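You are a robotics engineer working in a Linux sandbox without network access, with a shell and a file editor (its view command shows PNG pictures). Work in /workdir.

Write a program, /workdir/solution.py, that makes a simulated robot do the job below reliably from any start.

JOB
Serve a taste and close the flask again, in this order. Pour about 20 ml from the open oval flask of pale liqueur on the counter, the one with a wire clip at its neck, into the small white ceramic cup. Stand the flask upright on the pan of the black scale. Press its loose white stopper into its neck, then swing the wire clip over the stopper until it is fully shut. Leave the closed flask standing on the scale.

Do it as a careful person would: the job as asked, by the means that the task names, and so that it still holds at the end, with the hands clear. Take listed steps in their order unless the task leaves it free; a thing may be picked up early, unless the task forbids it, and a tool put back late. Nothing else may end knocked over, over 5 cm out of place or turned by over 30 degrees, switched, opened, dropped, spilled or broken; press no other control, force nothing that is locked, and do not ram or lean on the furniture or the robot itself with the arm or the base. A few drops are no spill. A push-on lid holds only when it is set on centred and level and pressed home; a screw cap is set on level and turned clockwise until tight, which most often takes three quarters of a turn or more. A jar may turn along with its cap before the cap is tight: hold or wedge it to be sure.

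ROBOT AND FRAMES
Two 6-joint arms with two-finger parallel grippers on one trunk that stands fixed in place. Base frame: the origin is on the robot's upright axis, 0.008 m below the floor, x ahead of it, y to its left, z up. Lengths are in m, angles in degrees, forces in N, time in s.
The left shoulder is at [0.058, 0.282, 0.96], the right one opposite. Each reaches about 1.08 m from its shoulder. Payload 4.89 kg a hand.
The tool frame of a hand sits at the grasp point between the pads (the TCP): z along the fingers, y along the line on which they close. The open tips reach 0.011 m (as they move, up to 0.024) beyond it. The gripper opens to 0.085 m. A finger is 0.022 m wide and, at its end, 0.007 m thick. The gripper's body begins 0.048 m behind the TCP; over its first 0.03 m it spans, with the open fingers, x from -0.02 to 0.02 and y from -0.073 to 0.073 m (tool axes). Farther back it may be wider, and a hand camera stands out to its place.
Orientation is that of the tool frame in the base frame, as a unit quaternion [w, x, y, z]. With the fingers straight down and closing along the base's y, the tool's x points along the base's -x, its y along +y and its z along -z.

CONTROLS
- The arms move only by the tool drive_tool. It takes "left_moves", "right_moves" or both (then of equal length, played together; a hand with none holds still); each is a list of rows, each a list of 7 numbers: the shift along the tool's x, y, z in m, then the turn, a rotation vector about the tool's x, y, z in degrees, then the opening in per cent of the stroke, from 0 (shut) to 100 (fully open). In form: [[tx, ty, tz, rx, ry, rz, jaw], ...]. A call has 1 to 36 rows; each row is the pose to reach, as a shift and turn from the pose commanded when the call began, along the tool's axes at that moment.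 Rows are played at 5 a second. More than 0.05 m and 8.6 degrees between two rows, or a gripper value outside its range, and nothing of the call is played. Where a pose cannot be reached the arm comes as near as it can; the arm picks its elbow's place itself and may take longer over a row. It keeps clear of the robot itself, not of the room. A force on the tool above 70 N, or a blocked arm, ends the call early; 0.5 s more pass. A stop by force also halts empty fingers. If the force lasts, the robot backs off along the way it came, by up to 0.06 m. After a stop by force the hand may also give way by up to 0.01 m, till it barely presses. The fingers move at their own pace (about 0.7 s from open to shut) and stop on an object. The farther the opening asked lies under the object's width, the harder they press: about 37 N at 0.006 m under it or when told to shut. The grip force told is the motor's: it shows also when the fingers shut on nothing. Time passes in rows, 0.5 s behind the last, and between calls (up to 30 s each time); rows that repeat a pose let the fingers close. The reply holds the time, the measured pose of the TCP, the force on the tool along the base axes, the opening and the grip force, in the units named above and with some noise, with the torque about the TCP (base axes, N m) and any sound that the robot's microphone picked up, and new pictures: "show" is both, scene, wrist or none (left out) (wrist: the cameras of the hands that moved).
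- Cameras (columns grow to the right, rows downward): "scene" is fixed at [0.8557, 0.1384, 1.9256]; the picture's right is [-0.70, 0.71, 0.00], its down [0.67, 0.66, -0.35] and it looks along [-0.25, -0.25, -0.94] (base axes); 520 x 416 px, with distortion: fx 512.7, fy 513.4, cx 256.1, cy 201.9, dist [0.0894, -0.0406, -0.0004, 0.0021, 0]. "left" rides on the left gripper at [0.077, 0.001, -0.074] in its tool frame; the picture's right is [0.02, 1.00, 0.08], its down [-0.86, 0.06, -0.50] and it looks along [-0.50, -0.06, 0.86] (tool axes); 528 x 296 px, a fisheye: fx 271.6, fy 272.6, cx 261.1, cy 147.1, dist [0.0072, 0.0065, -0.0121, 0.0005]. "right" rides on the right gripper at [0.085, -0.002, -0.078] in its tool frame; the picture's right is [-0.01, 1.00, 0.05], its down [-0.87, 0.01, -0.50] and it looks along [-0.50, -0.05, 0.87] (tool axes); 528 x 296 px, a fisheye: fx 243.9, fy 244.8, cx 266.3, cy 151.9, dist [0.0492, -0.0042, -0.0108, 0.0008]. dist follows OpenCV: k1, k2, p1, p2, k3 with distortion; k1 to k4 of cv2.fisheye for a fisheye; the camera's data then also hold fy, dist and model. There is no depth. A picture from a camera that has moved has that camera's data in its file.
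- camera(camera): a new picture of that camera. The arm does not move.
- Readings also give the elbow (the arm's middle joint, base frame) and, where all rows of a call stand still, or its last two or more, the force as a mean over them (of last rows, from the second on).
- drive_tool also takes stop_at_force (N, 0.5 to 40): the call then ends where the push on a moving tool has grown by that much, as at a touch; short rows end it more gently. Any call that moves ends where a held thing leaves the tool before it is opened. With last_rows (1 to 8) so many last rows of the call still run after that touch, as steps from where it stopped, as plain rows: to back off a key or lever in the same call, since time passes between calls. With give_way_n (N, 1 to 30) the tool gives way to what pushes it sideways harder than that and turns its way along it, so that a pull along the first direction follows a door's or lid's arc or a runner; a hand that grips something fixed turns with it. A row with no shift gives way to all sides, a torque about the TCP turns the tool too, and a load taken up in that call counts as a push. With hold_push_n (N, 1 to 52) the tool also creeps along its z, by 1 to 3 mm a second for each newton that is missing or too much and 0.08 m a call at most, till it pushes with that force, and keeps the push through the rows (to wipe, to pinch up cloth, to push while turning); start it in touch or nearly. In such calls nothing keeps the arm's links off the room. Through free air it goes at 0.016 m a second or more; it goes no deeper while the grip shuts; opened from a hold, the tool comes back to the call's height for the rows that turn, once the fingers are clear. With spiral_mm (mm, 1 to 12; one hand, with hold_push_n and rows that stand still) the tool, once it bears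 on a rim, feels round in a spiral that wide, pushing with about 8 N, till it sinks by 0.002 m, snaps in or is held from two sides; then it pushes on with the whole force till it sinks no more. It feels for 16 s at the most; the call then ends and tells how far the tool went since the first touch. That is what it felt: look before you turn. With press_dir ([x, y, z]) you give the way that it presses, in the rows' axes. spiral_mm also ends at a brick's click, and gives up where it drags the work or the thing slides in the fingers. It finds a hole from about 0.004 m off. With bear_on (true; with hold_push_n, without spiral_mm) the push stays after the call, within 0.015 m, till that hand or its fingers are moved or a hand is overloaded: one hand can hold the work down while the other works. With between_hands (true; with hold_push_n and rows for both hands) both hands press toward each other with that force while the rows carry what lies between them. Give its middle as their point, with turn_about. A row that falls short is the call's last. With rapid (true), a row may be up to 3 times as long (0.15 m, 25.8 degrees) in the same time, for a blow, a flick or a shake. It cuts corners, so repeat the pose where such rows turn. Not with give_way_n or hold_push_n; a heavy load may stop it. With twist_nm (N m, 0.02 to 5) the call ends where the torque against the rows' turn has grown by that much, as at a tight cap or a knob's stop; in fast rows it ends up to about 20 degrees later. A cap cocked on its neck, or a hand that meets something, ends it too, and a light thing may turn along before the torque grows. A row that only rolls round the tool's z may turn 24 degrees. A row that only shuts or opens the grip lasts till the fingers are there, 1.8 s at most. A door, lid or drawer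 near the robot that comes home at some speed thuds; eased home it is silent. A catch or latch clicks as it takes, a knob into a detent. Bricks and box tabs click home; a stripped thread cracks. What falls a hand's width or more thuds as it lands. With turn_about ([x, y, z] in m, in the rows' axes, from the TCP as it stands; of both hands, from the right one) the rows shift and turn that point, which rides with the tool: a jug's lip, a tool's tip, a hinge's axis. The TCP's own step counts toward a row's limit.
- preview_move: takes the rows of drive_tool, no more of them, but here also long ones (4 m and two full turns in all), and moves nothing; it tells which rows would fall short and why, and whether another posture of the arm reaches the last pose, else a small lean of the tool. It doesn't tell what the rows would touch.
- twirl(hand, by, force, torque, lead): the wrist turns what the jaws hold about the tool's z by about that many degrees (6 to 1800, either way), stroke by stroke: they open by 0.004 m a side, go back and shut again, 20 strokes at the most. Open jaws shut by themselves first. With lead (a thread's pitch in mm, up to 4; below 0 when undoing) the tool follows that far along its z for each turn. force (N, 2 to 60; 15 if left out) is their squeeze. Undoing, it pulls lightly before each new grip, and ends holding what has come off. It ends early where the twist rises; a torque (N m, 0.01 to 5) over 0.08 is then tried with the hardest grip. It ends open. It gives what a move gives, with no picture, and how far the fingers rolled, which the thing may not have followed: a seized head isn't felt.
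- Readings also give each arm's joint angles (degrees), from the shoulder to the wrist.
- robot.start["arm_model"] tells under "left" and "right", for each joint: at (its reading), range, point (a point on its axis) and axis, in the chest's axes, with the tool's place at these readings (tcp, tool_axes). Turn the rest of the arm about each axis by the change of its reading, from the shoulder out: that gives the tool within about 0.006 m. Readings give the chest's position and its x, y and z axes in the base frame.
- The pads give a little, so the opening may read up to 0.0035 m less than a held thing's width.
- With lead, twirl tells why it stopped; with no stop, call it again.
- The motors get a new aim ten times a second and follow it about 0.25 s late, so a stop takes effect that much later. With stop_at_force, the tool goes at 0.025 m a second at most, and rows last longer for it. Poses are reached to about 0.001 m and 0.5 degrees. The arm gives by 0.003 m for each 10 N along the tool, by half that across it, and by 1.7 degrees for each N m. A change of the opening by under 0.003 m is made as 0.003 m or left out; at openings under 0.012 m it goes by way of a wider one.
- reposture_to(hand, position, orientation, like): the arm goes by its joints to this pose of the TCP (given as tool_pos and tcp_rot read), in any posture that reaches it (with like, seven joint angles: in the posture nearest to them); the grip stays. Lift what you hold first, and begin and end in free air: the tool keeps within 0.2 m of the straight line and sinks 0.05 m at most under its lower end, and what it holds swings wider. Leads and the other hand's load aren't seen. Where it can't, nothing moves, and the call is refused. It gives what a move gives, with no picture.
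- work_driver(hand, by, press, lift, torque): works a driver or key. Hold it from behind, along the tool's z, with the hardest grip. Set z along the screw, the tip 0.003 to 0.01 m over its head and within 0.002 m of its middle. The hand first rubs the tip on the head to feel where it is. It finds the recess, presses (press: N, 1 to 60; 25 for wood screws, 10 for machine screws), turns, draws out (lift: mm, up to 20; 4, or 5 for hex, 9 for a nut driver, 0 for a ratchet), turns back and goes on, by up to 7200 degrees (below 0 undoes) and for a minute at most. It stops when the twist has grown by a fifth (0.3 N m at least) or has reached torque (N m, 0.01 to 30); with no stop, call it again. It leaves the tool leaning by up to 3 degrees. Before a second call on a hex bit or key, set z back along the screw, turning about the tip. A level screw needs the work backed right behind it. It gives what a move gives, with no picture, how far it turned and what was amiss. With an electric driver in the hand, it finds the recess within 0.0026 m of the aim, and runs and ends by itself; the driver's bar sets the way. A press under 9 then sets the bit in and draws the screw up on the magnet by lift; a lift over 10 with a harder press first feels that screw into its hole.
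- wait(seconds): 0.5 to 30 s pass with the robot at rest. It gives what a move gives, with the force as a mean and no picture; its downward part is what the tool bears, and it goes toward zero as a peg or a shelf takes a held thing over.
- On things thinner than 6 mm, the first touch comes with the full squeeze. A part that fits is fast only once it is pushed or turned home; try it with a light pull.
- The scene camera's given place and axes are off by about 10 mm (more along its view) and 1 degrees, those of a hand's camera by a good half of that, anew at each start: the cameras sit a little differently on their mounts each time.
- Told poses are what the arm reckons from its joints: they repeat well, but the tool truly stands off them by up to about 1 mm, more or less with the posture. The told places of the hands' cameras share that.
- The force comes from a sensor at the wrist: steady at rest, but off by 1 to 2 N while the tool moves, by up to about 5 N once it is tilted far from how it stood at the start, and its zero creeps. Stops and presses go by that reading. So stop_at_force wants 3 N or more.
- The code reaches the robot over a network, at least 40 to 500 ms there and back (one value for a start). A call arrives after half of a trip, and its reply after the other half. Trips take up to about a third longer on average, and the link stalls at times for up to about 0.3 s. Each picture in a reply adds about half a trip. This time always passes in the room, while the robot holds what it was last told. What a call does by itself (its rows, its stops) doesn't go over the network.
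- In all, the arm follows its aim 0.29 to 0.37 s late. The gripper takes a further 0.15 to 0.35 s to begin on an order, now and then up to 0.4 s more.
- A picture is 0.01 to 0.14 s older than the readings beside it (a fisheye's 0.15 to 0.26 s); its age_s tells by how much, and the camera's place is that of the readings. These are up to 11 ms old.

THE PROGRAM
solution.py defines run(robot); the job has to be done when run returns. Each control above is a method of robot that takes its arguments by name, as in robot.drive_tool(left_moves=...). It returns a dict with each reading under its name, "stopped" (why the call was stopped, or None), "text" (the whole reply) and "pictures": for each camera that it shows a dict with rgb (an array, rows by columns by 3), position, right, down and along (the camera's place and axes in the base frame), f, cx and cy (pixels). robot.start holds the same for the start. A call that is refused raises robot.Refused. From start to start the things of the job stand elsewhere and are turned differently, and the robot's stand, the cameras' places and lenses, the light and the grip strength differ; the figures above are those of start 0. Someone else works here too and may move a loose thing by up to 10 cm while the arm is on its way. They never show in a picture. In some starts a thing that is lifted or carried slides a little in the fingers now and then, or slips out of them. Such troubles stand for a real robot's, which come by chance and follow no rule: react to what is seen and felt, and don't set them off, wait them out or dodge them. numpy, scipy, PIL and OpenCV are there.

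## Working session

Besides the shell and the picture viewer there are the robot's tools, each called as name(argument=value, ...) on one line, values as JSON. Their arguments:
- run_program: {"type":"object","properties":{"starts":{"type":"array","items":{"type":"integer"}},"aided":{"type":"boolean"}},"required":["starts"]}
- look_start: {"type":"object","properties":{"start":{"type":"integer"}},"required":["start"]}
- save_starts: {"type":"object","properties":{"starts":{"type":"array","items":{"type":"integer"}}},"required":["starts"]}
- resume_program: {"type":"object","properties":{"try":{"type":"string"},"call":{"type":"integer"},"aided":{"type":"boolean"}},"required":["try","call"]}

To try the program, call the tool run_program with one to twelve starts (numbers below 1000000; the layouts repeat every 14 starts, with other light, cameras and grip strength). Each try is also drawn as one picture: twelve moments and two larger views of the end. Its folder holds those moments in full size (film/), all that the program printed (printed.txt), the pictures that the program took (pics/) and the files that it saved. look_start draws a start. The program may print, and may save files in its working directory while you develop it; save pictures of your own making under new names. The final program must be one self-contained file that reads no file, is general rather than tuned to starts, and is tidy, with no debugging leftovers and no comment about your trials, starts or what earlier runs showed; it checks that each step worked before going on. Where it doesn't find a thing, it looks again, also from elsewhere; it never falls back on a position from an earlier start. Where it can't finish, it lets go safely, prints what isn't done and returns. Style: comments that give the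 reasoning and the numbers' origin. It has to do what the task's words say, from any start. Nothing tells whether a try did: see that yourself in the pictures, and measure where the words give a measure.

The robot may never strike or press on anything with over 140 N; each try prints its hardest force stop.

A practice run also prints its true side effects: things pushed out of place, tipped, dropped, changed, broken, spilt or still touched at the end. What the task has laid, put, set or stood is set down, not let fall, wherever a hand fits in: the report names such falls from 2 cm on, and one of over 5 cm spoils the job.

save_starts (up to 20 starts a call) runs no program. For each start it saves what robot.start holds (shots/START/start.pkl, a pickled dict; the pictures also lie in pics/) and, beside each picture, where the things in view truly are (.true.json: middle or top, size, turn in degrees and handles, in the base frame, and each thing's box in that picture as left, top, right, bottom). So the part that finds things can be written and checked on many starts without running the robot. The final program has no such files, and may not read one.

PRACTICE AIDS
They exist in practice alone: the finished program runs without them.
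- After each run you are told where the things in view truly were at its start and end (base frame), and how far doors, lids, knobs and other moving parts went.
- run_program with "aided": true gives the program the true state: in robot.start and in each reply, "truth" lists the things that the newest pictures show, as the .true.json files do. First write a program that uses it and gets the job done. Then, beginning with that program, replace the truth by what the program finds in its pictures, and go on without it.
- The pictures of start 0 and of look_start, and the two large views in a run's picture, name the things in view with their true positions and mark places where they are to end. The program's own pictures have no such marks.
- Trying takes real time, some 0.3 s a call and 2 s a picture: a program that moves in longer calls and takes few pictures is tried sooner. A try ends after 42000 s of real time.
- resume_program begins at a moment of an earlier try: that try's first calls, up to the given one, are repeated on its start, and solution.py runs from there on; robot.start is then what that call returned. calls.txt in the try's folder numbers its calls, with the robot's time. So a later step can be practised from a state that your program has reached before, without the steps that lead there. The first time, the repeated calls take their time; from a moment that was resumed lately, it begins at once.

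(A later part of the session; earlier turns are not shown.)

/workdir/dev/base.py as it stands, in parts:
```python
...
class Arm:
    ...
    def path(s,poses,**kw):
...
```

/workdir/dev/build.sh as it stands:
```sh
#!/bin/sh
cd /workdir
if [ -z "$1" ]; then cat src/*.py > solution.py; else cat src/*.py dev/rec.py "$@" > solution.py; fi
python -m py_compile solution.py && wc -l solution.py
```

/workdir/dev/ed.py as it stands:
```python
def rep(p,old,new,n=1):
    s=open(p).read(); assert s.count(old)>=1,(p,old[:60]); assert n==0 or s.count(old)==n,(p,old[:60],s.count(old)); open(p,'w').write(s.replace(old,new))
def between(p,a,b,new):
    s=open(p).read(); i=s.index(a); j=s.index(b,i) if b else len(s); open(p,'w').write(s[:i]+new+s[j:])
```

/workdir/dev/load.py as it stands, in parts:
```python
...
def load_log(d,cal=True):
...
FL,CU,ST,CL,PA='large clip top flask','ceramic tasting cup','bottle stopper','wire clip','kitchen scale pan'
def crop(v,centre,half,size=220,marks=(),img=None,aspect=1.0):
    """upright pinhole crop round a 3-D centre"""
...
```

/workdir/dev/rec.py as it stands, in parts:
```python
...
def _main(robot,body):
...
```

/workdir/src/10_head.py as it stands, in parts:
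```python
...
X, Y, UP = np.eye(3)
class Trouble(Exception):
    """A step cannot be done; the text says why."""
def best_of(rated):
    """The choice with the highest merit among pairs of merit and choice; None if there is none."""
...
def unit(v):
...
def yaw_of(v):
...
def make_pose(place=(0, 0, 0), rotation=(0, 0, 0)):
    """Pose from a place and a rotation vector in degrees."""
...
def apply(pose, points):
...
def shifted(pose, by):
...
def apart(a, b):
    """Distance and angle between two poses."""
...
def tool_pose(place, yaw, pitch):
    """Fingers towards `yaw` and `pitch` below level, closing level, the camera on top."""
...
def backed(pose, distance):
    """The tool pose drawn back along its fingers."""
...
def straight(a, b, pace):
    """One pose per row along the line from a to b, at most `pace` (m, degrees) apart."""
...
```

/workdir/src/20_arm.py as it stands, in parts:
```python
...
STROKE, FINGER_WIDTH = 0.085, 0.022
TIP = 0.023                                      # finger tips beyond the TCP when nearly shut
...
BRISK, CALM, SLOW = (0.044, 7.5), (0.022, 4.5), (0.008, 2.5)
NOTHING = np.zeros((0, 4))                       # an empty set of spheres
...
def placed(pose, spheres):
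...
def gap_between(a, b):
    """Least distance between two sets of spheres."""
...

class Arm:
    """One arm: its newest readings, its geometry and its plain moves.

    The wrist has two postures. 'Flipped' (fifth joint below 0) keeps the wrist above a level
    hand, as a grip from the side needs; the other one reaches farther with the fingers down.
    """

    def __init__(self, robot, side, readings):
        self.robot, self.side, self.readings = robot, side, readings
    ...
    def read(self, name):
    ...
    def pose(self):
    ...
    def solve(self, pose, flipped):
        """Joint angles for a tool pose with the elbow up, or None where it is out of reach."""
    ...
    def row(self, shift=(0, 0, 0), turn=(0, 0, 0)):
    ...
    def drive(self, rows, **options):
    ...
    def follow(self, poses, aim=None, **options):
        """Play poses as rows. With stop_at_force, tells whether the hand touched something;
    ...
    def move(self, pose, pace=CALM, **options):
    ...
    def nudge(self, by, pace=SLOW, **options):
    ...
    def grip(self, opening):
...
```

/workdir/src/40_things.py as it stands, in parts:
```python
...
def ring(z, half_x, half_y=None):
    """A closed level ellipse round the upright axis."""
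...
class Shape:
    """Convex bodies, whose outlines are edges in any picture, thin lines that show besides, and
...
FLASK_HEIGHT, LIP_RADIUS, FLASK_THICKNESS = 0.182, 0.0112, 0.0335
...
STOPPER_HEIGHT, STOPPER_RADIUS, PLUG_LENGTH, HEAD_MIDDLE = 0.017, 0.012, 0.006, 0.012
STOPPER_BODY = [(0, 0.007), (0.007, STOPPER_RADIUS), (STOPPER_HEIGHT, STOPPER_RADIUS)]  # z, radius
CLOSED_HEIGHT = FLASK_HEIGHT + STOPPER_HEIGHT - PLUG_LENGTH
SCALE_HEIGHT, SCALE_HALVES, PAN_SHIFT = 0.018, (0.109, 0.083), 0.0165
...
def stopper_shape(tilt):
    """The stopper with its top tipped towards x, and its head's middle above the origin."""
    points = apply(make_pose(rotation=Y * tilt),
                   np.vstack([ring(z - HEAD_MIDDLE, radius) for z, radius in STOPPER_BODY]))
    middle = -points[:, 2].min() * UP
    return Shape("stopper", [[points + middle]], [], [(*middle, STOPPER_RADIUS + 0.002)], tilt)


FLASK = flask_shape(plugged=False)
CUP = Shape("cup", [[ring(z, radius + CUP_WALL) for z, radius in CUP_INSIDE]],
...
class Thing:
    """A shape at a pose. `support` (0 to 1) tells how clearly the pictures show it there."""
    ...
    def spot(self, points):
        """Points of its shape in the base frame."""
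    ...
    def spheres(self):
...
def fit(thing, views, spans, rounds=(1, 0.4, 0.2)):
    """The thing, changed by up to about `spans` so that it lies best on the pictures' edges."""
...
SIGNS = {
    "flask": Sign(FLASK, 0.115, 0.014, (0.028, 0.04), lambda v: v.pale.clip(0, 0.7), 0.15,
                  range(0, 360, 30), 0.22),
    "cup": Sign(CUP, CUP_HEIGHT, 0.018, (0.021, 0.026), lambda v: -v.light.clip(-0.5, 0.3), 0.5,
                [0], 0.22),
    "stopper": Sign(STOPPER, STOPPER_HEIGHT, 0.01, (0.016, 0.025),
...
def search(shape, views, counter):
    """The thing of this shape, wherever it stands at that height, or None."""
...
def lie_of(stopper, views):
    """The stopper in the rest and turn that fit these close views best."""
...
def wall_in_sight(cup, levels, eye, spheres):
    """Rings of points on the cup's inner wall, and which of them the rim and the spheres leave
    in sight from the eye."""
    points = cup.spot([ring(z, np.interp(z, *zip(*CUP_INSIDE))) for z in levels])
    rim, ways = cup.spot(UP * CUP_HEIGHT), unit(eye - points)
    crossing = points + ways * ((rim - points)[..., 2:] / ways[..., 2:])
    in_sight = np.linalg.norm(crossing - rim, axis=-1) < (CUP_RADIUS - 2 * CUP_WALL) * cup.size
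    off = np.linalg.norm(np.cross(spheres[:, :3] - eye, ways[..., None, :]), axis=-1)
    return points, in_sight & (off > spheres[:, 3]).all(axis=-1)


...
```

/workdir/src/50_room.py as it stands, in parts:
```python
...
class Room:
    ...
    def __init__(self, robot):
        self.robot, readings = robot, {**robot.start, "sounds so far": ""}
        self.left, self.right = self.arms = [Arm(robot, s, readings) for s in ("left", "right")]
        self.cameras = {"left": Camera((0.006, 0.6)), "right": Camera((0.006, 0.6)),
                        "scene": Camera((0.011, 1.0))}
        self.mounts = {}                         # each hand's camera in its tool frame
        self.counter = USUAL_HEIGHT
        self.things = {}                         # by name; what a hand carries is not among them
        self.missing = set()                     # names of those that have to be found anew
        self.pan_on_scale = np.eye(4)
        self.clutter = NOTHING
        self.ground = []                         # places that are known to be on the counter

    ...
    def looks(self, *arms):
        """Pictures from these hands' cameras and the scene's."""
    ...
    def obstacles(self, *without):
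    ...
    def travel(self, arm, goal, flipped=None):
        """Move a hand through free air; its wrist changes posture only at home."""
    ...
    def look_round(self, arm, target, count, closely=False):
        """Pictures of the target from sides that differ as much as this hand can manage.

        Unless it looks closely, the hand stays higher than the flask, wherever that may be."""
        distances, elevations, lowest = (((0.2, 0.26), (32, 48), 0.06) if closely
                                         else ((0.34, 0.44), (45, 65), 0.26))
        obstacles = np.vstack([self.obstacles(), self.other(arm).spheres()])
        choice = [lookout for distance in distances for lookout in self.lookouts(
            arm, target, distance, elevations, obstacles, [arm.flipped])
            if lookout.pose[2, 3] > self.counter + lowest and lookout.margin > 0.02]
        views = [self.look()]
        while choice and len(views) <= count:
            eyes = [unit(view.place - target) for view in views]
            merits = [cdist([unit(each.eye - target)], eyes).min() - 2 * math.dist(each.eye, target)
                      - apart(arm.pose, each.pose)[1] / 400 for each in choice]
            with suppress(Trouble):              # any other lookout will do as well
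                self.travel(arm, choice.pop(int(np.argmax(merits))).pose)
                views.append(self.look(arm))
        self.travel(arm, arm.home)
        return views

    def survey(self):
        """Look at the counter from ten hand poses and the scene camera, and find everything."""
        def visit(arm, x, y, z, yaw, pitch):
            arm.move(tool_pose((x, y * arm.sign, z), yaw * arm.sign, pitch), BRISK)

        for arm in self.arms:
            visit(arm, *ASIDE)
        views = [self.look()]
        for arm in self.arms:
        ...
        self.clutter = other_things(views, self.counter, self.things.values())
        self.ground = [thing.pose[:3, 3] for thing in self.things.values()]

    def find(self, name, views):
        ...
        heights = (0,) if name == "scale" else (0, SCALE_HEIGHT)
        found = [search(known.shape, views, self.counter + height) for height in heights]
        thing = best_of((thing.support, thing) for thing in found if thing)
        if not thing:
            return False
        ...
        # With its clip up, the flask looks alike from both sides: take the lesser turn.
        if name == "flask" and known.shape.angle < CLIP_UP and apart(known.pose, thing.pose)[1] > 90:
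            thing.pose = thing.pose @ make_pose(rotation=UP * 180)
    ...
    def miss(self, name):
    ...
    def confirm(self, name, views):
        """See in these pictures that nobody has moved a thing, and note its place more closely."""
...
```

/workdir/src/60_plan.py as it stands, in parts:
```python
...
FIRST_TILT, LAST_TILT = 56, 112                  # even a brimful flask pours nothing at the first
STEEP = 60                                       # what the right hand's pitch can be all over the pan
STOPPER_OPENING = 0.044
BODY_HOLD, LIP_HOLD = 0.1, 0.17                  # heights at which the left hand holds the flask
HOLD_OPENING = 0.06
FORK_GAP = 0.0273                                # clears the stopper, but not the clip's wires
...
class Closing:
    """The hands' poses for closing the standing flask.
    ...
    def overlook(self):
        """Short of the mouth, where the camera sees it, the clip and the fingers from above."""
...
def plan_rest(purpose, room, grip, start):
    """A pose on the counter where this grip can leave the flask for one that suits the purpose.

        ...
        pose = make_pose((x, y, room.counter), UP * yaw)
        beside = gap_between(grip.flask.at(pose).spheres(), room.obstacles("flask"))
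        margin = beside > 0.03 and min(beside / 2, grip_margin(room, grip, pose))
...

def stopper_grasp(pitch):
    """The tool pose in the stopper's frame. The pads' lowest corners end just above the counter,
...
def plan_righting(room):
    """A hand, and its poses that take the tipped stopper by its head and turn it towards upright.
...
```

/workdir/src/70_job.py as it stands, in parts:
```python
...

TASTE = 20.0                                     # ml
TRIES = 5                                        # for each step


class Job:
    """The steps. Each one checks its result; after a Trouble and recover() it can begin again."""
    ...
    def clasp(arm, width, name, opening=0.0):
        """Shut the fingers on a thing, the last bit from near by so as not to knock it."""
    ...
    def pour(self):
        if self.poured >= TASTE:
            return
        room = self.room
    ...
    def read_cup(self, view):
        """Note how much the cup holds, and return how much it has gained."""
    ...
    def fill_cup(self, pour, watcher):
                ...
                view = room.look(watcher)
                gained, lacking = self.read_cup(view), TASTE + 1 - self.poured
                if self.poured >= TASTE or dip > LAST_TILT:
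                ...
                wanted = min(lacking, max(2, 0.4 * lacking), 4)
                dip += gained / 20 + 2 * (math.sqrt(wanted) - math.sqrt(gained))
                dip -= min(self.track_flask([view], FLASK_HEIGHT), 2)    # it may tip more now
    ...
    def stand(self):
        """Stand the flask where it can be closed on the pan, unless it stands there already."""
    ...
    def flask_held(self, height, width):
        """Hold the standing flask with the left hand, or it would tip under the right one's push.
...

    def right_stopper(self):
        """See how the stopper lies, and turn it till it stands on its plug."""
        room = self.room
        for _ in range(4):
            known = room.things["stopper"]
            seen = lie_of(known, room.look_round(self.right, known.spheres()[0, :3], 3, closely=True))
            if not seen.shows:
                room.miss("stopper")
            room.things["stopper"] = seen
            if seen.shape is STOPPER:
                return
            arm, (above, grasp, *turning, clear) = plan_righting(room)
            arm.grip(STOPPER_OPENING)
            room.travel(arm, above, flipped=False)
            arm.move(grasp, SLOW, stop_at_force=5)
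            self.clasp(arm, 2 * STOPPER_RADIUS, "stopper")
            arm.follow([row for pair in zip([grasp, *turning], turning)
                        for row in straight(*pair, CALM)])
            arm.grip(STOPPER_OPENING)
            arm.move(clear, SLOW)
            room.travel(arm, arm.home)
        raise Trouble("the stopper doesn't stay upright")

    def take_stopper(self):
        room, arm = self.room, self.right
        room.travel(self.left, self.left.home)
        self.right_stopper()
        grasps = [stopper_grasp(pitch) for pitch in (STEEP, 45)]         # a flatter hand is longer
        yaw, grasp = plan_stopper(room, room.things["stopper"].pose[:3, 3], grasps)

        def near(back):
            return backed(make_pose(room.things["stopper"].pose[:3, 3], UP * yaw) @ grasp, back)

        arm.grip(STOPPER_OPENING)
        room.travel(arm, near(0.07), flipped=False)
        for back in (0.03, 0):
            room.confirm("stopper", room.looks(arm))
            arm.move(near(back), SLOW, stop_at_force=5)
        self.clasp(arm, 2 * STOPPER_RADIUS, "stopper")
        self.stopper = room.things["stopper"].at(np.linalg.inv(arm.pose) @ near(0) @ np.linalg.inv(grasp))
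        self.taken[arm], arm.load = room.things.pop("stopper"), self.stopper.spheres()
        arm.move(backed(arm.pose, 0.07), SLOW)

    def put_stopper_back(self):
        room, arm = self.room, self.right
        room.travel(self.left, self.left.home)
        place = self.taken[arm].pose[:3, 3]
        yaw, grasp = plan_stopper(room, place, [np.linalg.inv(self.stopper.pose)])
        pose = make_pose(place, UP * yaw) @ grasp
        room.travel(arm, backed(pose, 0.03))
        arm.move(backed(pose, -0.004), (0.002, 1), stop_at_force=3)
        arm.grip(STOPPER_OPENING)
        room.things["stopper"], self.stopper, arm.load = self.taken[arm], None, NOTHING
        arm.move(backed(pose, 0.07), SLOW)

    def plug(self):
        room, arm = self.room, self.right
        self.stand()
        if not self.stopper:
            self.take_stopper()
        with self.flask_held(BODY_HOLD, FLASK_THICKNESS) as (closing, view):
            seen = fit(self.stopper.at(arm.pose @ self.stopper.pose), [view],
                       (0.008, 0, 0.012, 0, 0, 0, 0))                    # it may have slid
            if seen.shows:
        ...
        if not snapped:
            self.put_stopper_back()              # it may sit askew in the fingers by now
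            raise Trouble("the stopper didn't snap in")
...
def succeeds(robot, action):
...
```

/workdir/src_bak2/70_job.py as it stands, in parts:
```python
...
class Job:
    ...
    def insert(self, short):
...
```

```bash
cd /workdir && export OMP_NUM_THREADS=1; cat > dev/t_lie.py <<'E'
import sys; sys.path.insert(0,'dev')
from load import *
def lies(dirs):
    for d in dirs:
        views,cams,h,truth,log=load_log(d); V={v.k:v for v in views}
        for who,ks,t0,sp,t1,sup in pickle.load(open(d+'/fits.pkl','rb')):
            if who=='lie':
                sh=lambda t:Thing([s for s in (STOPPER,*TIPPED_STOPPERS) if s.angle==t[0]['angle']][0],*t[1:])
                yield d,[V[k] for k in ks],sh(t0),sh(t1),V[ks[-1]].truth[ST]
if __name__=='__main__':
    rows=[]
    for d,vs,a,b,t in lies(sys.argv[1:]):
        c=np.array(t['centre']); print(d,t['tilt'],b.shape.angle,[(round(math.dist(v.place,c),2),round(np.degrees(np.arcsin(unit(v.place-c)[2]))),round(yaw_of(c-v.place))) for v in vs[1:]])
        ims=[crop(v,c,0.025,125,[(b.spot(b.shape.points),(0,0,255))]) for v in vs]; rows.append(np.hstack(ims+[ims[0]*0]*(4-len(ims))))
    rows+=[rows[0]*0]*(len(rows)%2)
    cv2.imwrite('pics/m.png',np.vstack([np.hstack(rows[i:i+2]) for i in range(0,len(rows),2)]))
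E
python dev/t_lie.py runs/028*
```

```text
runs/028_start26 0 49 [(0.2, 49, 140), (0.26, 32, 60), (0.2, 33, 0)]
runs/028_start26 52 49 [(0.2, 49, 140), (0.26, 32, 60), (0.2, 33, 1)]
runs/028_start26 0 49 [(0.21, 49, 140), (0.26, 33, 60), (0.2, 33, -1)]
runs/028_start26 53 49 [(0.21, 48, 139), (0.27, 32, 61), (0.2, 33, 2)]
runs/028_start26 0 49 [(0.2, 48, 139), (0.26, 33, 61), (0.2, 33, 0)]
runs/028_start26 49 90 [(0.21, 47, 143), (0.26, 33, 63), (0.19, 35, 0)]
runs/028_start26 49 49 [(0.2, 49, 158), (0.27, 32, 59), (0.21, 31, 1)]
runs/028_start26 0 0 [(0.2, 49, 140), (0.2, 33, 40), (0.2, 33, -20)]
runs/028_start29 0 0 [(0.26, 33, 60), (0.2, 33, 1), (0.2, 33, -60)]
runs/028_start31 0 0 [(0.2, 33, 60), (0.2, 33, -20), (0.2, 33, -80)]
runs/028_start36 0 0 [(0.2, 33, 60), (0.2, 33, 0), (0.2, 48, 19)]
```

View /workdir/pics/m.png

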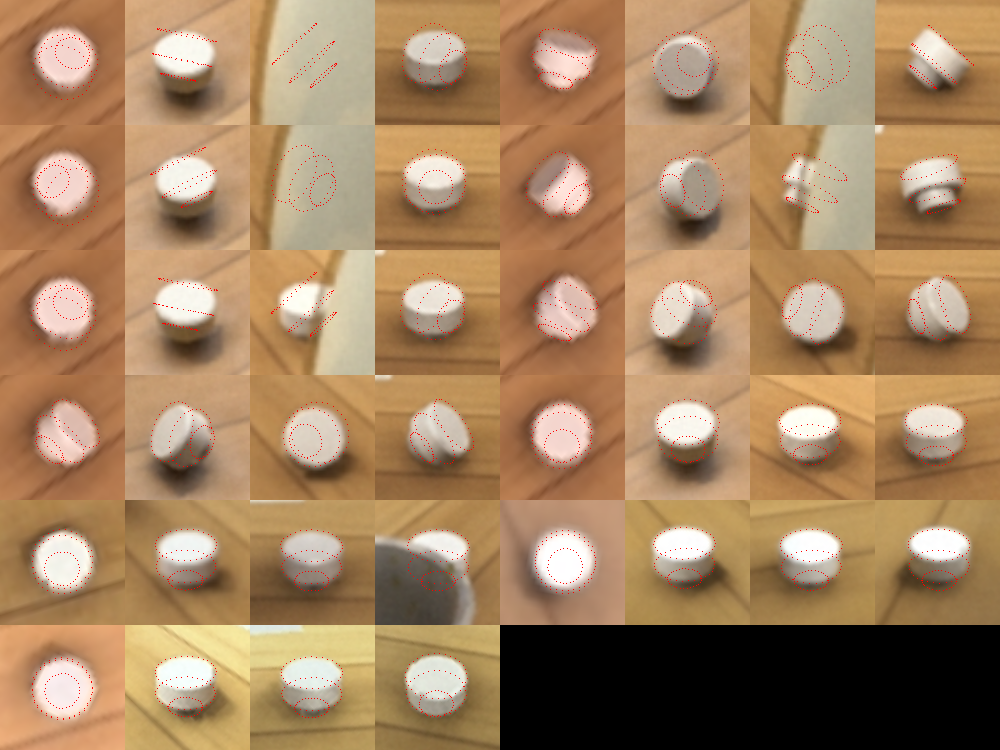

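```bash
cd /workdir && export OMP_NUM_THREADS=1; cat > /tmp/ed3.py <<'E'
import sys; sys.path.insert(0,'dev')
from ed import *
A,V,T,R,P,J=['src/%s.py'%n for n in '20_arm 30_view 40_things 50_room 60_plan 70_job'.split()]
rep(A,'''class Arm:''','''def unblocked(eye, points, spheres):
    """Which points have none of the spheres between them and the eye."""
    ways, centres = unit(points - eye)[..., None, :], spheres[:, :3] - eye
    beyond = (centres * ways).sum(axis=-1) > np.linalg.norm(points - eye, axis=-1)[..., None]
    return (beyond | (np.linalg.norm(np.cross(centres, ways), axis=-1) > spheres[:, 3])).all(axis=-1)


class Arm:''')
rep(T,'''    off = np.linalg.norm(np.cross(spheres[:, :3] - eye, ways[..., None, :]), axis=-1)
    return points, in_sight & (off > spheres[:, 3]).all(axis=-1)''','''    return points, in_sight & unblocked(eye, points, spheres)''')
rep(R,'''                      - apart(arm.pose, each.pose)[1] / 400 for each in choice]''','''                      + unblocked(each.eye, target + 0.02 * unit(each.eye - target), obstacles)
                      - apart(arm.pose, each.pose)[1] / 400 for each in choice]''')
between(J,'    def right_stopper','    def take_stopper','''    def right_stopper(self):
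        """See how the stopper lies, and turn it till it stands on its plug."""
        room = self.room
        for _ in range(4):
            known = room.things["stopper"]
            views = room.look_round(self.right, known.spheres()[0, :3], 3, closely=True)
            seen = lie_of(known, views)
            if not seen.shows:
                room.miss("stopper")
            room.things["stopper"] = seen
            if seen.shape is STOPPER:
                return
            self.turn_stopper()
        raise Trouble("the stopper doesn't stay upright")

    def turn_stopper(self):
        arm, (above, grasp, *turning, clear) = plan_righting(self.room)
        arm.grip(STOPPER_OPENING)
        self.room.travel(arm, above, flipped=False)
        arm.move(grasp, SLOW, stop_at_force=5)
        self.clasp(arm, 2 * STOPPER_RADIUS, "stopper")
        arm.follow([row for pair in zip([grasp, *turning], turning) for row in straight(*pair, CALM)])
        arm.grip(STOPPER_OPENING)
        arm.move(clear, SLOW)
        self.room.travel(arm, arm.home)

''')
rep(J,'''        if self.poured >= TASTE:
            return''','''        if self.poured > ENOUGH:
            return''')
rep(J,'''TASTE = 20.0                                     # ml
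''','''TASTE = 20.0                                     # ml
ENOUGH = TASTE - 0.6                             # one more dip would add about 2 ml
''')
between(J,'                gained, lacking = self','                dip += gained / 20','''                gained = self.read_cup(view)
                if self.poured > ENOUGH or dip > LAST_TILT:
                    break
                dip += 2 * (dip < 74 and not self.poured)                # here a degree gives little
                gained = max(gained, 1.0)                                # less may not show
                wanted = np.clip(0.3 * (TASTE - self.poured), 1.6, 4)
''')
E
python /tmp/ed3.py; cat > dev/x_lie.py <<'E'
def _body(robot):
    job=Job(robot); room=job.room; room.survey(); rng=np.random.default_rng(int(room.counter*1e6))
    def look():
        k=room.things['stopper']; t=robot.truth.get(_ST)
        if t: k.pose[:2,3]=t['centre'][:2]
        room.things['stopper']=lie_of(k,room.look_round(job.right,k.spheres()[0,:3],3,closely=True)); return room.things['stopper']
    def turn(shape,yaws):
        p=room.things['stopper'].pose[:3,3]
        for yaw in yaws:
            room.things['stopper']=Thing(shape,make_pose(p,UP*yaw))
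            try: plan_righting(room); break
            except Trouble: pass
        if not succeeds(robot,job.turn_stopper): succeeds(robot,job.recover)
    for rep in range(2):
        s=look()
        if s.shape is STOPPER: turn(TIPPED_STOPPERS[1],rng.uniform(0,360,20)); s=look()
        if s.shape.angle==90: turn(s.shape,[yaw_of(s.pose[:,0])+180])
        room.things['stopper'].pose[:2,3]=robot.truth[_ST]['centre'][:2]
        if not succeeds(robot,job.right_stopper): succeeds(robot,job.recover)
    print(' '.join('%s/%s'%(l.split()[2],l.split()[8]) for l in _LOG if ' lie ' in l))
def run(robot): _main(robot,_body)
E
cat > /tmp/e8.py <<'E'
import sys; sys.path.insert(0,'dev')
import t_lie,load
from t_lie import *
D=list(lies(sys.argv[1:]))
def mk(kind):
    def shape(tilt):
        rs=[apply(make_pose(rotation=Y*tilt),ring(z-HEAD_MIDDLE,r)) for z,r in [(0,0.0078),(0.007,0.012),(0.017,0.012)]]
        m=-np.vstack(rs)[:,2].min()*UP-0.0003*UP*(tilt==49); rs=[r+m for r in rs]
        B={0:[rs],1:[rs,rs[2:]],2:[rs,rs[2:],rs[:1]],3:[rs[1:],rs[2:],rs[:1]]}[kind]
        return Shape('stopper',B,[],[(*m,0.014)],tilt)
    load.STOPPER,*load.TIPPED_STOPPERS=[shape(t) for t in (0,49,90,180)]
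for kind in range(4):
    mk(kind); out=[]
    for d,vs,a,b,t in D:
        L=[Thing(s,make_pose(a.pose[:3,3],UP*y)) for s in (load.STOPPER,*load.TIPPED_STOPPERS) for y in range(0,360,45 if s.angle%180 else 360)]
        L=[fit(l,vs,(0.008,0.008,0,0,0,30*bool(l.shape.angle%180),0)) for l in L]
        ok=[l.support for l in L if abs(l.shape.angle-t['tilt'])<15]; no=[l.support for l in L if abs(l.shape.angle-t['tilt'])>=15]
        out.append('%d:%.2f%+.2f'%(t['tilt'],max(ok),max(ok)-max(no)))
    print(kind,' '.join(out))
E
time python /tmp/e8.py runs/028*
```

```text
0 0:0.27-0.04 52:0.30+0.03 0:0.31-0.03 53:0.30+0.01 0:0.37-0.01 49:0.43+0.01 49:0.45+0.02 0:0.46+0.05 0:0.47+0.07 0:0.50+0.02 0:0.55+0.11
1 0:0.28-0.01 52:0.31+0.09 0:0.31-0.00 53:0.24-0.05 0:0.36+0.06 49:0.32-0.03 49:0.42+0.06 0:0.48+0.15 0:0.49+0.17 0:0.53+0.13 0:0.55+0.16
2 0:0.22-0.01 52:0.27+0.06 0:0.25-0.01 53:0.21-0.01 0:0.28+0.00 49:0.27-0.04 49:0.34+0.03 0:0.38+0.07 0:0.39+0.10 0:0.41+0.07 0:0.44+0.13
3 0:0.22+0.01 52:0.25+0.04 0:0.24+0.01 53:0.19-0.04 0:0.28+0.02 49:0.22-0.07 49:0.33+0.03 0:0.39+0.12 0:0.40+0.14 0:0.44+0.12 0:0.46+0.15
real	0m32.822s
user	0m32.224s
sys	0m2.142s
```

```bash
cd /workdir && export OMP_NUM_THREADS=1; cat > /tmp/ed4.py <<'E'
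import sys; sys.path.insert(0,'dev')
from ed import *
T='src/40_things.py'
between(T,'    points = apply(make_pose(rotation=Y * tilt),','FLASK = flask_shape','''    rings = np.array([apply(make_pose(rotation=Y * tilt), ring(z - HEAD_MIDDLE, radius))
                      for z, radius in STOPPER_BODY])
    middle = -rings[..., 2].min() * UP
    return Shape("stopper", [rings + middle, rings[-1:] + middle], [],   # its top's edge shows too
                 [(*middle, STOPPER_RADIUS + 0.002)], tilt)


''')
rep(T,'[(0, 0.007), (0.007,','[(0, 0.0075), (0.007,')
E
python /tmp/ed4.py; dev/build.sh dev/x_lie.py
```

```text
1903 solution.py
```

run_program(starts=[40,41,43,44], aided=true)

```text
start 40: the program ran to its end; ended at 736 s after 197 calls; force stops 0; side effects: stock clip/cap tipped; picture: runs/029_start40/film.png
truly, at the start (base frame, m): large clip top flask middle [0.596, -0.073, 0.938], turned -73.0 degrees; ceramic tasting cup middle [0.58, 0.057, 0.876], turned 160.0 degrees; kitchen scale pan top [0.777, -0.293, 0.865], turned -94.0 degrees; wire clip middle [0.571, -0.081, 1.005], turned to 85.0 degrees (shut 0.0, open 85.0)
truly, at the end (base frame, m): large clip top flask middle [0.596, -0.073, 0.938], turned -73.0 degrees; ceramic tasting cup middle [0.58, 0.057, 0.876], turned 160.0 degrees; kitchen scale pan top [0.777, -0.293, 0.865], turned -94.0 degrees; wire clip middle [0.571, -0.081, 1.005], turned to 85.0 degrees (shut 0.0, open 85.0); kitchen scale tare button middle [0.669, -0.34, 0.866], slid to -0.0 (shut 0.0, open 0.002); kitchen scale middle [0.759, -0.291, 0.856], turned -94.0 degrees
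truly, parts that move: wire clip turns from 0 (shut) to 85 (open) degrees: 85 at the start, 85 to 85 on the way, 85 at the end; kitchen scale tare button slides from 0 (shut) to 2 (open) mm: -0 at the start, -0 to -0 on the way, -0 at the end; top base unit drawer slides from 0 (shut) to 475 (open) mm: 0 at the start, 0 to 0 on the way, 0 at the end
Trouble: the fingers didn't get hold of the stopper.
0/0 90/90 180/180 90/90 0/0 0/0 90/90 180/180 49/90

start 41: the program ran to its end; ended at 626 s after 155 calls; force stops 0; side effects: none; picture: runs/029_start41/film.png
truly, at the start (base frame, m): large clip top flask middle [0.755, 0.12, 0.948], turned -26.0 degrees; ceramic tasting cup middle [0.806, 0.212, 0.887], turned -100.0 degrees; kitchen scale pan top [0.914, -0.108, 0.875], turned -68.0 degrees; wire clip middle [0.743, 0.097, 1.016], turned to 85.0 degrees (shut 0.0, open 85.0)
truly, at the end (base frame, m): large clip top flask middle [0.755, 0.12, 0.948], turned -26.0 degrees; ceramic tasting cup middle [0.806, 0.212, 0.887], turned -100.0 degrees; kitchen scale pan top [0.914, -0.108, 0.875], turned -68.0 degrees; wire clip middle [0.743, 0.097, 1.016], turned to 85.0 degrees (shut 0.0, open 85.0)
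truly, parts that move: wire clip turns from 0 (shut) to 85 (open) degrees: 85 at the start, 85 to 85 on the way, 85 at the end; top base unit drawer slides from 0 (shut) to 475 (open) mm: 0 at the start, 0 to 0 on the way, 0 at the end; kitchen scale tare button slides from 0 (shut) to 2 (open) mm: -0 at the start, -0 to -0 on the way, -0 at the end; second top base unit drawer slides from 0 (shut) to 475 (open) mm: 0 at the start, 0 to 0 on the way, 0 at the end; second second base unit drawer slides from 0 (shut) to 475 (open) mm: 0 at the start, 0 to 0 on the way, 0 at the end; second base unit drawer slides from 0 (shut) to 475 (open) mm: 0 at the start, 0 to 0 on the way, 0 at the end
0/0 49/49 49/49 0/0 0/0 49/49 49/49 0/0

start 43: the program ran to its end; ended at 256 s after 79 calls; force stops 0; side effects: none; picture: runs/029_start43/film.png
truly, at the start (base frame, m): large clip top flask middle [0.665, 0.025, 0.942], turned -28.0 degrees; ceramic tasting cup middle [0.849, 0.042, 0.88], turned 112.0 degrees; kitchen scale pan top [0.885, -0.254, 0.869], turned -73.0 degrees; wire clip middle [0.653, 0.002, 1.009], turned to 85.0 degrees (shut 0.0, open 85.0); kitchen scale tare button middle [0.802, -0.337, 0.87], slid to -0.0 (shut 0.0, open 0.002)
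truly, at the end (base frame, m): large clip top flask middle [0.665, 0.025, 0.942], turned -28.0 degrees; ceramic tasting cup middle [0.849, 0.042, 0.88], turned 112.0 degrees; kitchen scale pan top [0.885, -0.254, 0.869], turned -73.0 degrees; wire clip middle [0.653, 0.002, 1.009], turned to 85.0 degrees (shut 0.0, open 85.0)
truly, parts that move: wire clip turns from 0 (shut) to 85 (open) degrees: 85 at the start, 85 to 85 on the way, 85 at the end; kitchen scale tare button slides from 0 (shut) to 2 (open) mm: -0 at the start, -0 to -0 on the way, -0 at the end; top base unit drawer slides from 0 (shut) to 475 (open) mm: 0 at the start, 0 to 0 on the way, 0 at the end; second base unit drawer slides from 0 (shut) to 475 (open) mm: 0 at the start, 0 to 0 on the way, 0 at the end
Trouble: no hand has room to right the stopper.
Trouble: no hand has room to right the stopper.
0/0 0/0 0/0 0/0 0/0 0/0

start 44: the program ran to its end; ended at 239 s after 80 calls; force stops 0; side effects: none; picture: runs/029_start44/film.png
truly, at the start (base frame, m): large clip top flask middle [0.811, -0.103, 0.949], turned -110.0 degrees; ceramic tasting cup middle [0.676, 0.021, 0.888], turned -44.0 degrees; kitchen scale pan top [0.796, -0.368, 0.876], turned -99.0 degrees; wire clip middle [0.786, -0.095, 1.017], turned to 85.0 degrees (shut 0.0, open 85.0)
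truly, at the end (base frame, m): large clip top flask middle [0.811, -0.103, 0.949], turned -110.0 degrees; ceramic tasting cup middle [0.676, 0.021, 0.888], turned -44.0 degrees; kitchen scale pan top [0.796, -0.368, 0.876], turned -99.0 degrees; wire clip middle [0.786, -0.095, 1.017], turned to 85.0 degrees (shut 0.0, open 85.0); kitchen scale tare button middle [0.684, -0.405, 0.877], slid to -0.0 (shut 0.0, open 0.002); kitchen scale middle [0.778, -0.365, 0.867], turned -99.0 degrees
truly, parts that move: wire clip turns from 0 (shut) to 85 (open) degrees: 85 at the start, 85 to 85 on the way, 85 at the end; kitchen scale tare button slides from 0 (shut) to 2 (open) mm: -0 at the start, -0 to -0 on the way, -0 at the end; top base unit drawer slides from 0 (shut) to 475 (open) mm: 0 at the start, 0 to 0 on the way, 0 at the end
Trouble: no hand has room to right the stopper.
Trouble: no hand has room to right the stopper.
0/0 0/0 0/0 0/0 0/0 0/0
```

```bash
cd /workdir && export OMP_NUM_THREADS=1; cat > /tmp/ed5.py <<'E'
import sys; sys.path.insert(0,'dev')
from ed import *
A,V,T,R,P,J=['src/%s.py'%n for n in '20_arm 30_view 40_things 50_room 60_plan 70_job'.split()]
rep(R,'''        self.ground = [thing.pose[:3, 3] for thing in self.things.values()]
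''','''        # Between and just behind the places where things stand there surely is counter.
        pairs = itertools.combinations([thing.pose[:2, 3] for thing in self.things.values()], 2)
        self.ground = {(*np.round((a + (b - a) * share + (behind, 0)) / 0.02) * 0.02, self.counter)
                       for a, b in pairs for share in (0, 0.33, 0.67, 1) for behind in (0.01, 0.08)}
''')
rep(R,'''        self.ground = []                         #''','''        self.ground = set()                      #''')
rep(R,'''        found = [search(known.shape, views, self.counter + height) for height in heights]
''','''        shape = known.shape if name == "flask" else SIGNS[name].shape
        found = [search(shape, views, self.counter + height) for height in heights]
''')
rep(R,'''if name == "flask" and known.shape.angle''','''if name == "flask" and shape.angle''')
between(P,'''    """A pose on the counter where this grip''','        beside = gap_between','''    """A pose on the counter where this grip can leave the flask for one that suits the purpose."""
    poses = []
    for place, yaw in itertools.product(room.ground, range(0, 360, 20)):
        pose = make_pose(place, UP * yaw)
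''')
rep(P,'''STOPPER_OPENING = 0.044
''','''STOPPER_OPENING = 0.044
FLATTEST, STEEPEST = 30, 110                     # pitches at which hand and camera clear the counter
''')
between(P,'def stopper_grasp(','','''def stopper_grasps(shape):
    """Tool poses in the frame of a stopper that rests like this, each after its merit."""
    if shape is STOPPER:
        # The pads' lowest corners end just above the counter, so that they still hold the head
        # when it has slid by a centimetre. The flatter hand reaches farther.
        tool = make_pose((FINGER_WIDTH / 2, 0, -TIP))
        return [(merit, tool_pose((-0.002, 0, 0.0025), 0, pitch) @ tool)
                for merit, pitch in ((0.02, STEEP), (0.0, 45))]
    # With the very tips, which then clear the counter at any pitch. To right it, fingers that
    # point the way it is tipped have to get flatter, those from the other side steeper.
    return [(min(turn, shape.angle) / 1e3, backed(tool_pose(shape.spheres[0, :3], yaw, pitch), TIP - 0.001))
            for pitch in range(FLATTEST, STEEPEST + 1, 10)
            for yaw, turn in ((0, pitch - FLATTEST), (180, STEEPEST - pitch))]


def stopper_margin(room, pose, *beneath):
    """The right hand's room on its way to this pose by the stopper; 0 where it is too little."""
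    way = [backed(pose, back) for back in (0, 0.02, 0.04, 0.07)]
    margins = list(room.margins(room.right, way, False, room.obstacles("stopper", *beneath),
                                STOPPER_OPENING, NOTHING))
    # The spheres round the finger tips are 2 mm too large.
    return 0.004 + min(margins) + np.mean(margins) if min(margins) > -0.002 else 0.0


def plan_stopper(room):
    """The best grasp on the stopper, as a tool pose in its frame."""
    arm, stopper, choices = room.right, room.things["stopper"], []
    beneath = ["scale"] if stopper.pose[2, 3] > room.counter + SCALE_HEIGHT / 2 else []
    later = arm.solve(Closing(room, room.things["flask"]).overlook(), False)
    yaws = [0] if stopper.shape.angle % 180 else range(0, 360, 10)
    for (merit, grasp), yaw in itertools.product(stopper_grasps(stopper.shape), yaws):
        grasp = make_pose(rotation=UP * yaw) @ grasp
        margin = stopper_margin(room, stopper.pose @ grasp, *beneath)
        if margin:                               # better with little roll on the way to the flask
            roll = 0 if later is None else abs(arm.solve(stopper.pose @ grasp, False) - later)[5]
            choices.append((merit + margin - roll / 8e3, grasp))
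    if not choices:
        raise Trouble("the right hand has no room at the stopper")
    return best_of(choices)


def plan_laying(room, stopper):
    """A roomy place for the stopper in the hand, and the tool pose that sets it down there as
    upright as can be. From within 30 degrees it falls into its next rest by itself."""
    axis, choices = stopper.pose[:3, 2], []
    pitch = max(range(FLATTEST, STEEPEST + 1), key=lambda pitch: tool_pose(UP, 0, pitch)[2, :3] @ axis)
    for place, yaw in itertools.product(room.ground, range(0, 360, 30)):
        poses = [tool_pose(place + UP * HEAD_MIDDLE, yaw, each) @ make_pose(-stopper.spheres()[0, :3])
                 for each in (pitch, FLATTEST, STEEPEST)]                # it has to be taken again
        margins = [stopper_margin(room, shifted(pose, UP * 0.01)) for pose in poses]
        if margins[0]:
            beside = gap_between(placed(poses[0], stopper.spheres()), room.obstacles())
            choices.append((sum(margins) + min(beside, 0.07), (place, poses[0])))
    if not choices:
        raise Trouble("there is no room to set the stopper down")
    return best_of(choices)
''')
between(J,'    def right_stopper','        with self.flask_held(BODY_HOLD, FLASK_THICKNESS) as (closing, view):','''    def take_stopper(self):
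        """See how the stopper rests, and take it."""
        room, arm, known = self.room, self.right, self.room.things["stopper"]
        room.travel(self.left, self.left.home)
        seen = lie_of(known, room.look_round(arm, known.spheres()[0, :3], 3, closely=True))
        if not seen.shows:
            room.miss("stopper")
        room.things["stopper"] = seen
        grasp = plan_stopper(room)
        arm.grip(STOPPER_OPENING)
        room.travel(arm, backed(seen.pose @ grasp, 0.07), flipped=False)
        for back in (0.03, 0):
            room.confirm("stopper", room.looks(arm))
            arm.move(backed(room.things["stopper"].pose @ grasp, back), SLOW, stop_at_force=5)
        self.clasp(arm, 2 * STOPPER_RADIUS, "stopper")
        seen = self.taken[arm] = room.things.pop("stopper")
        head = seen.pose @ make_pose(seen.shape.spheres[0, :3], Y * seen.shape.angle)
        self.stopper = Thing(STOPPER, np.linalg.inv(arm.pose) @ backed(head, HEAD_MIDDLE))
        arm.load = self.stopper.spheres()
        arm.move(backed(arm.pose, 0.07), SLOW)

    def lay_stopper(self):
        room, arm = self.room, self.right
        place, pose = plan_laying(room, self.stopper)
        room.travel(self.left, self.left.home)
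        room.travel(arm, shifted(pose, UP * 0.025))
        arm.move(shifted(pose, UP * -0.002), (0.003, 1), stop_at_force=3)
        arm.grip(STOPPER_OPENING)
        room.things["stopper"] = Thing(STOPPER, make_pose(place))
        self.stopper, arm.load = None, NOTHING
        arm.move(backed(pose, 0.07), SLOW)

    def hold_stopper_upright(self):
        for _ in range(5):                       # from its top onto its side, then onto its plug
            if not self.stopper:
                self.take_stopper()
            if self.taken[self.right].shape is STOPPER:
                return
            self.lay_stopper()
        raise Trouble("the stopper doesn't stay upright")

    def plug(self):
        room, arm = self.room, self.right
        self.stand()
        self.hold_stopper_upright()
''')
rep(J,'''self.put_stopper_back()              #''','''self.lay_stopper()                   #''')
rep(J,'''self.put_stopper_back()''','''self.lay_stopper()''')
E
python /tmp/ed5.py; python - <<'E'
s=open('/tmp/e8.py').read()
s=s.replace("3:[rs[1:],rs[2:],rs[:1]]}","3:[rs[1:],rs[2:],rs[:1]],4:[rs,rs[2:],rs[1:2]],5:[rs,rs,rs[2:],rs[1:2]],6:[rs,rs,rs[2:]]}").replace("for kind in range(4):","for kind in eval(os.environ['K']):")
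s=s.replace("D=list(lies(sys.argv[1:]))","D=list(lies(sys.argv[1:]))[5:]; D=[x for i,x in enumerate(D) if x[4]['tilt'] or (x[0]!=D[i-1][0] or D[i-1][4]['tilt'])]; D.sort(key=lambda x:x[4]['tilt'])")
open('/tmp/e8.py','w').write(s)
E
(K=0,1,4 python /tmp/e8.py runs/028* runs/029* > /tmp/o1 &  K=5,6 python /tmp/e8.py runs/028* runs/029* >/tmp/o2; wait); cat /tmp/o1 /tmp/o2
```

```text
0 0:0.46+0.05 0:0.47+0.07 0:0.50+0.02 0:0.55+0.11 0:0.48+0.07 0:0.47+0.06 0:0.44+0.08 0:0.39+0.05 0:0.45+0.09 0:0.43+0.06 0:0.52+0.03 49:0.43+0.01 49:0.45+0.02 49:0.38+0.06 49:0.34+0.01 49:0.44+0.06 49:0.45+0.07 90:0.41+0.02 90:0.40+0.02 90:0.44+0.04 90:0.41+0.03 180:0.49+0.25 180:0.47+0.23
1 0:0.48+0.15 0:0.49+0.17 0:0.53+0.13 0:0.55+0.16 0:0.50+0.18 0:0.50+0.17 0:0.43+0.14 0:0.38+0.11 0:0.44+0.15 0:0.47+0.17 0:0.54+0.15 49:0.32-0.03 49:0.42+0.06 49:0.31+0.02 49:0.31+0.03 49:0.43+0.12 49:0.44+0.13 90:0.37+0.03 90:0.35+0.01 90:0.37+0.03 90:0.34-0.00 180:0.40+0.16 180:0.38+0.15
4 0:0.40+0.11 0:0.41+0.12 0:0.46+0.10 0:0.49+0.11 0:0.44+0.13 0:0.43+0.12 0:0.37+0.08 0:0.33+0.11 0:0.38+0.08 0:0.40+0.11 0:0.48+0.11 49:0.25-0.09 49:0.35+0.02 49:0.22-0.05 49:0.27+0.01 49:0.40+0.10 49:0.40+0.11 90:0.28-0.03 90:0.27-0.03 90:0.31-0.02 90:0.27-0.04 180:0.38+0.21 180:0.37+0.21
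5 0:0.42+0.11 0:0.43+0.12 0:0.47+0.08 0:0.50+0.11 0:0.45+0.12 0:0.44+0.11 0:0.39+0.08 0:0.35+0.09 0:0.40+0.09 0:0.41+0.10 0:0.49+0.10 49:0.35-0.01 49:0.37+0.02 49:0.27-0.01 49:0.28+0.00 49:0.41+0.10 49:0.42+0.10 90:0.32-0.01 90:0.31-0.01 90:0.35+0.00 90:0.31-0.02 180:0.42+0.22 180:0.40+0.21
6 0:0.47+0.11 0:0.48+0.14 0:0.52+0.09 0:0.55+0.14 0:0.49+0.14 0:0.49+0.14 0:0.44+0.11 0:0.38+0.08 0:0.45+0.13 0:0.46+0.14 0:0.53+0.12 49:0.38-0.00 49:0.42+0.04 49:0.34+0.04 49:0.32+0.02 49:0.43+0.10 49:0.44+0.11 90:0.39+0.03 90:0.35+0.01 90:0.39+0.04 90:0.36+0.00 180:0.44+0.20 180:0.42+0.18
```

```bash
cd /workdir && export OMP_NUM_THREADS=1; sed -e "s/out.append(.*/out.append('%d:%+.2f'%(t['tilt'],L[0].support-max(l.support for l in L[1:])))/" /tmp/e8.py > /tmp/e9.py; (K=0 python /tmp/e9.py runs/028* runs/029* > /tmp/o1 &  K=6 python /tmp/e9.py runs/028* runs/029* >/tmp/o2; wait); cat /tmp/o1 /tmp/o2
cat > /tmp/e10.py <<'E'
import sys; sys.path.insert(0,'dev')
import load
from load import *
load.SIGNS['stopper']=SIGNS['stopper']._replace(least=0.1)
rs=[ring(z,r) for z,r in STOPPER_BODY]
K={'sil':Shape('stopper',[rs],[],[(0,0,0,0)]),'top':STOPPER,'old':Shape('stopper',[[ring(z,0.012) for z in (0.01,0.0175)]],[],[(0,0,0,0)])}
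def test(tag,vs,h,c):
    o=[]
    for n,s in K.items():
        r=search(s,vs,h); o.append('%s %.2f %4.0f'%(n,r.support,math.dist(r.pose[:2,3],c[:2])*1000) if r else n+' none')
    print(tag,' | '.join(o))
views,cams,h,truth,log=load_log('runs/025_start31')
test('180',[v for v in views if 200<=v.k<=212],h,[0.776,-0.068]); test('49',[v for v in views if 254<=v.k<=264],h+0.018,[0.79,-0.317])
for d in sorted(glob.glob('runs/02[89]*')):
    views,cams,h,truth,log=load_log(d); test(d,views[:11],h,[v.truth[ST]['centre'] for v in views if ST in v.truth][0])
E
python /tmp/e10.py
```

```text
180 sil 0.56    1 | top 0.49    2 | old 0.55    2
49 sil 0.55    2 | top 0.48    2 | old 0.56    3
runs/028_start26 sil 0.59    1 | top 0.58    1 | old 0.59    1
runs/028_start29 sil 0.57    1 | top 0.55    2 | old 0.56    2
runs/028_start31 sil 0.61    0 | top 0.58    1 | old 0.62    1
runs/028_start36 sil 0.58    1 | top 0.56    1 | old 0.58    1
runs/029_start40 sil 0.58    1 | top 0.57    1 | old 0.58    1
runs/029_start41 sil 0.56    1 | top 0.56    1 | old 0.58    1
runs/029_start43 sil 0.57    1 | top 0.56    1 | old 0.57    1
runs/029_start44 sil 0.57    1 | top 0.56    1 | old 0.57    1Traceback (most recent call last):
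  File "/tmp/e9.py", line 12, in <module>
    for kind in eval(os.environ['K']):
                ~~~~^^^^^^^^^^^^^^^^^
TypeError: 'int' object is not iterable
Traceback (most recent call last):
  File "/tmp/e9.py", line 12, in <module>
    for kind in eval(os.environ['K']):
                ~~~~^^^^^^^^^^^^^^^^^
TypeError: 'int' object is not iterable
```

```bash
cd /workdir && export OMP_NUM_THREADS=1; (K=0, python /tmp/e9.py runs/028* runs/029* > /tmp/o1 &  K=6, python /tmp/e9.py runs/028* runs/029* >/tmp/o2; wait); cat /tmp/o1 /tmp/o2
```

```text
0 0:+0.05 0:+0.07 0:+0.02 0:+0.11 0:+0.07 0:+0.06 0:+0.08 0:+0.05 0:+0.09 0:+0.06 0:+0.03 49:-0.01 49:-0.05 49:-0.06 49:-0.01 49:-0.10 49:-0.10 90:-0.19 90:-0.14 90:-0.10 90:-0.12 180:-0.26 180:-0.23
6 0:+0.11 0:+0.14 0:+0.09 0:+0.14 0:+0.14 0:+0.14 0:+0.11 0:+0.08 0:+0.13 0:+0.14 0:+0.12 49:+0.00 49:-0.04 49:-0.04 49:-0.02 49:-0.11 49:-0.12 90:-0.18 90:-0.11 90:-0.09 90:-0.09 180:-0.22 180:-0.20
```

```bash
cd /workdir && export OMP_NUM_THREADS=1; sed -i 's/6:\[rs,rs,rs\[2:\]\]/6:[rs,rs[1:],rs[2:]]/' /tmp/e8.py /tmp/e9.py; (K=6, python /tmp/e8.py runs/028* runs/029* > /tmp/o1 &  K=6, python /tmp/e9.py runs/028* runs/029* >/tmp/o2; wait); cat /tmp/o1 /tmp/o2
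cat > /tmp/ed6.py <<'E'
import sys; sys.path.insert(0,'dev')
from ed import *
T='src/40_things.py'
between(T,'    return Shape("stopper", [rings','FLASK = flask_shape','''    bodies = [rings[first:] + middle for first in range(3)]      # all of it, its head, its top
    return Shape("stopper", bodies, [], [(*middle, STOPPER_RADIUS + 0.002)], tilt)


''')
E
python /tmp/ed6.py
cat > dev/x_lie.py <<'E'
_DROPS=[0.035]
_p=Job.hold_stopper_upright
def _h(job):
    _p(job)
    if _DROPS:
        room,arm=job.room,job.right; rng=np.random.default_rng(int(room.counter*1e6)); _DROPS.pop()
        arm.move(arm.pose@make_pose(rotation=(rng.uniform(-12,12),rng.uniform(-15,15),rng.uniform(-25,25))))
        arm.drive([arm.row((0,0,0)),[0,0,0,0,0,0,33],[0,0,0,0,0,0,33],[0,0,0,0,0,0,33]]); arm.nudge(UP*0.05)
        raise Trouble('test drop')
Job.hold_stopper_upright=_h
_run=run
def run(robot): _main(robot,_run)
E
dev/build.sh dev/x_lie.py
```

```text
6 0:0.48+0.15 0:0.49+0.17 0:0.54+0.13 0:0.57+0.17 0:0.51+0.17 0:0.51+0.16 0:0.45+0.13 0:0.40+0.12 0:0.45+0.13 0:0.48+0.17 0:0.56+0.15 49:0.31-0.08 49:0.41+0.02 49:0.32+0.01 49:0.32+0.02 49:0.43+0.08 49:0.44+0.09 90:0.36+0.01 90:0.32-0.01 90:0.39+0.03 90:0.33-0.02 180:0.39+0.17 180:0.37+0.16
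6 0:+0.15 0:+0.17 0:+0.13 0:+0.17 0:+0.17 0:+0.16 0:+0.13 0:+0.12 0:+0.13 0:+0.17 0:+0.15 49:+0.03 49:-0.02 49:-0.01 49:-0.02 49:-0.08 49:-0.09 90:-0.13 90:-0.08 90:-0.09 90:-0.08 180:-0.20 180:-0.18
1879 solution.py
```

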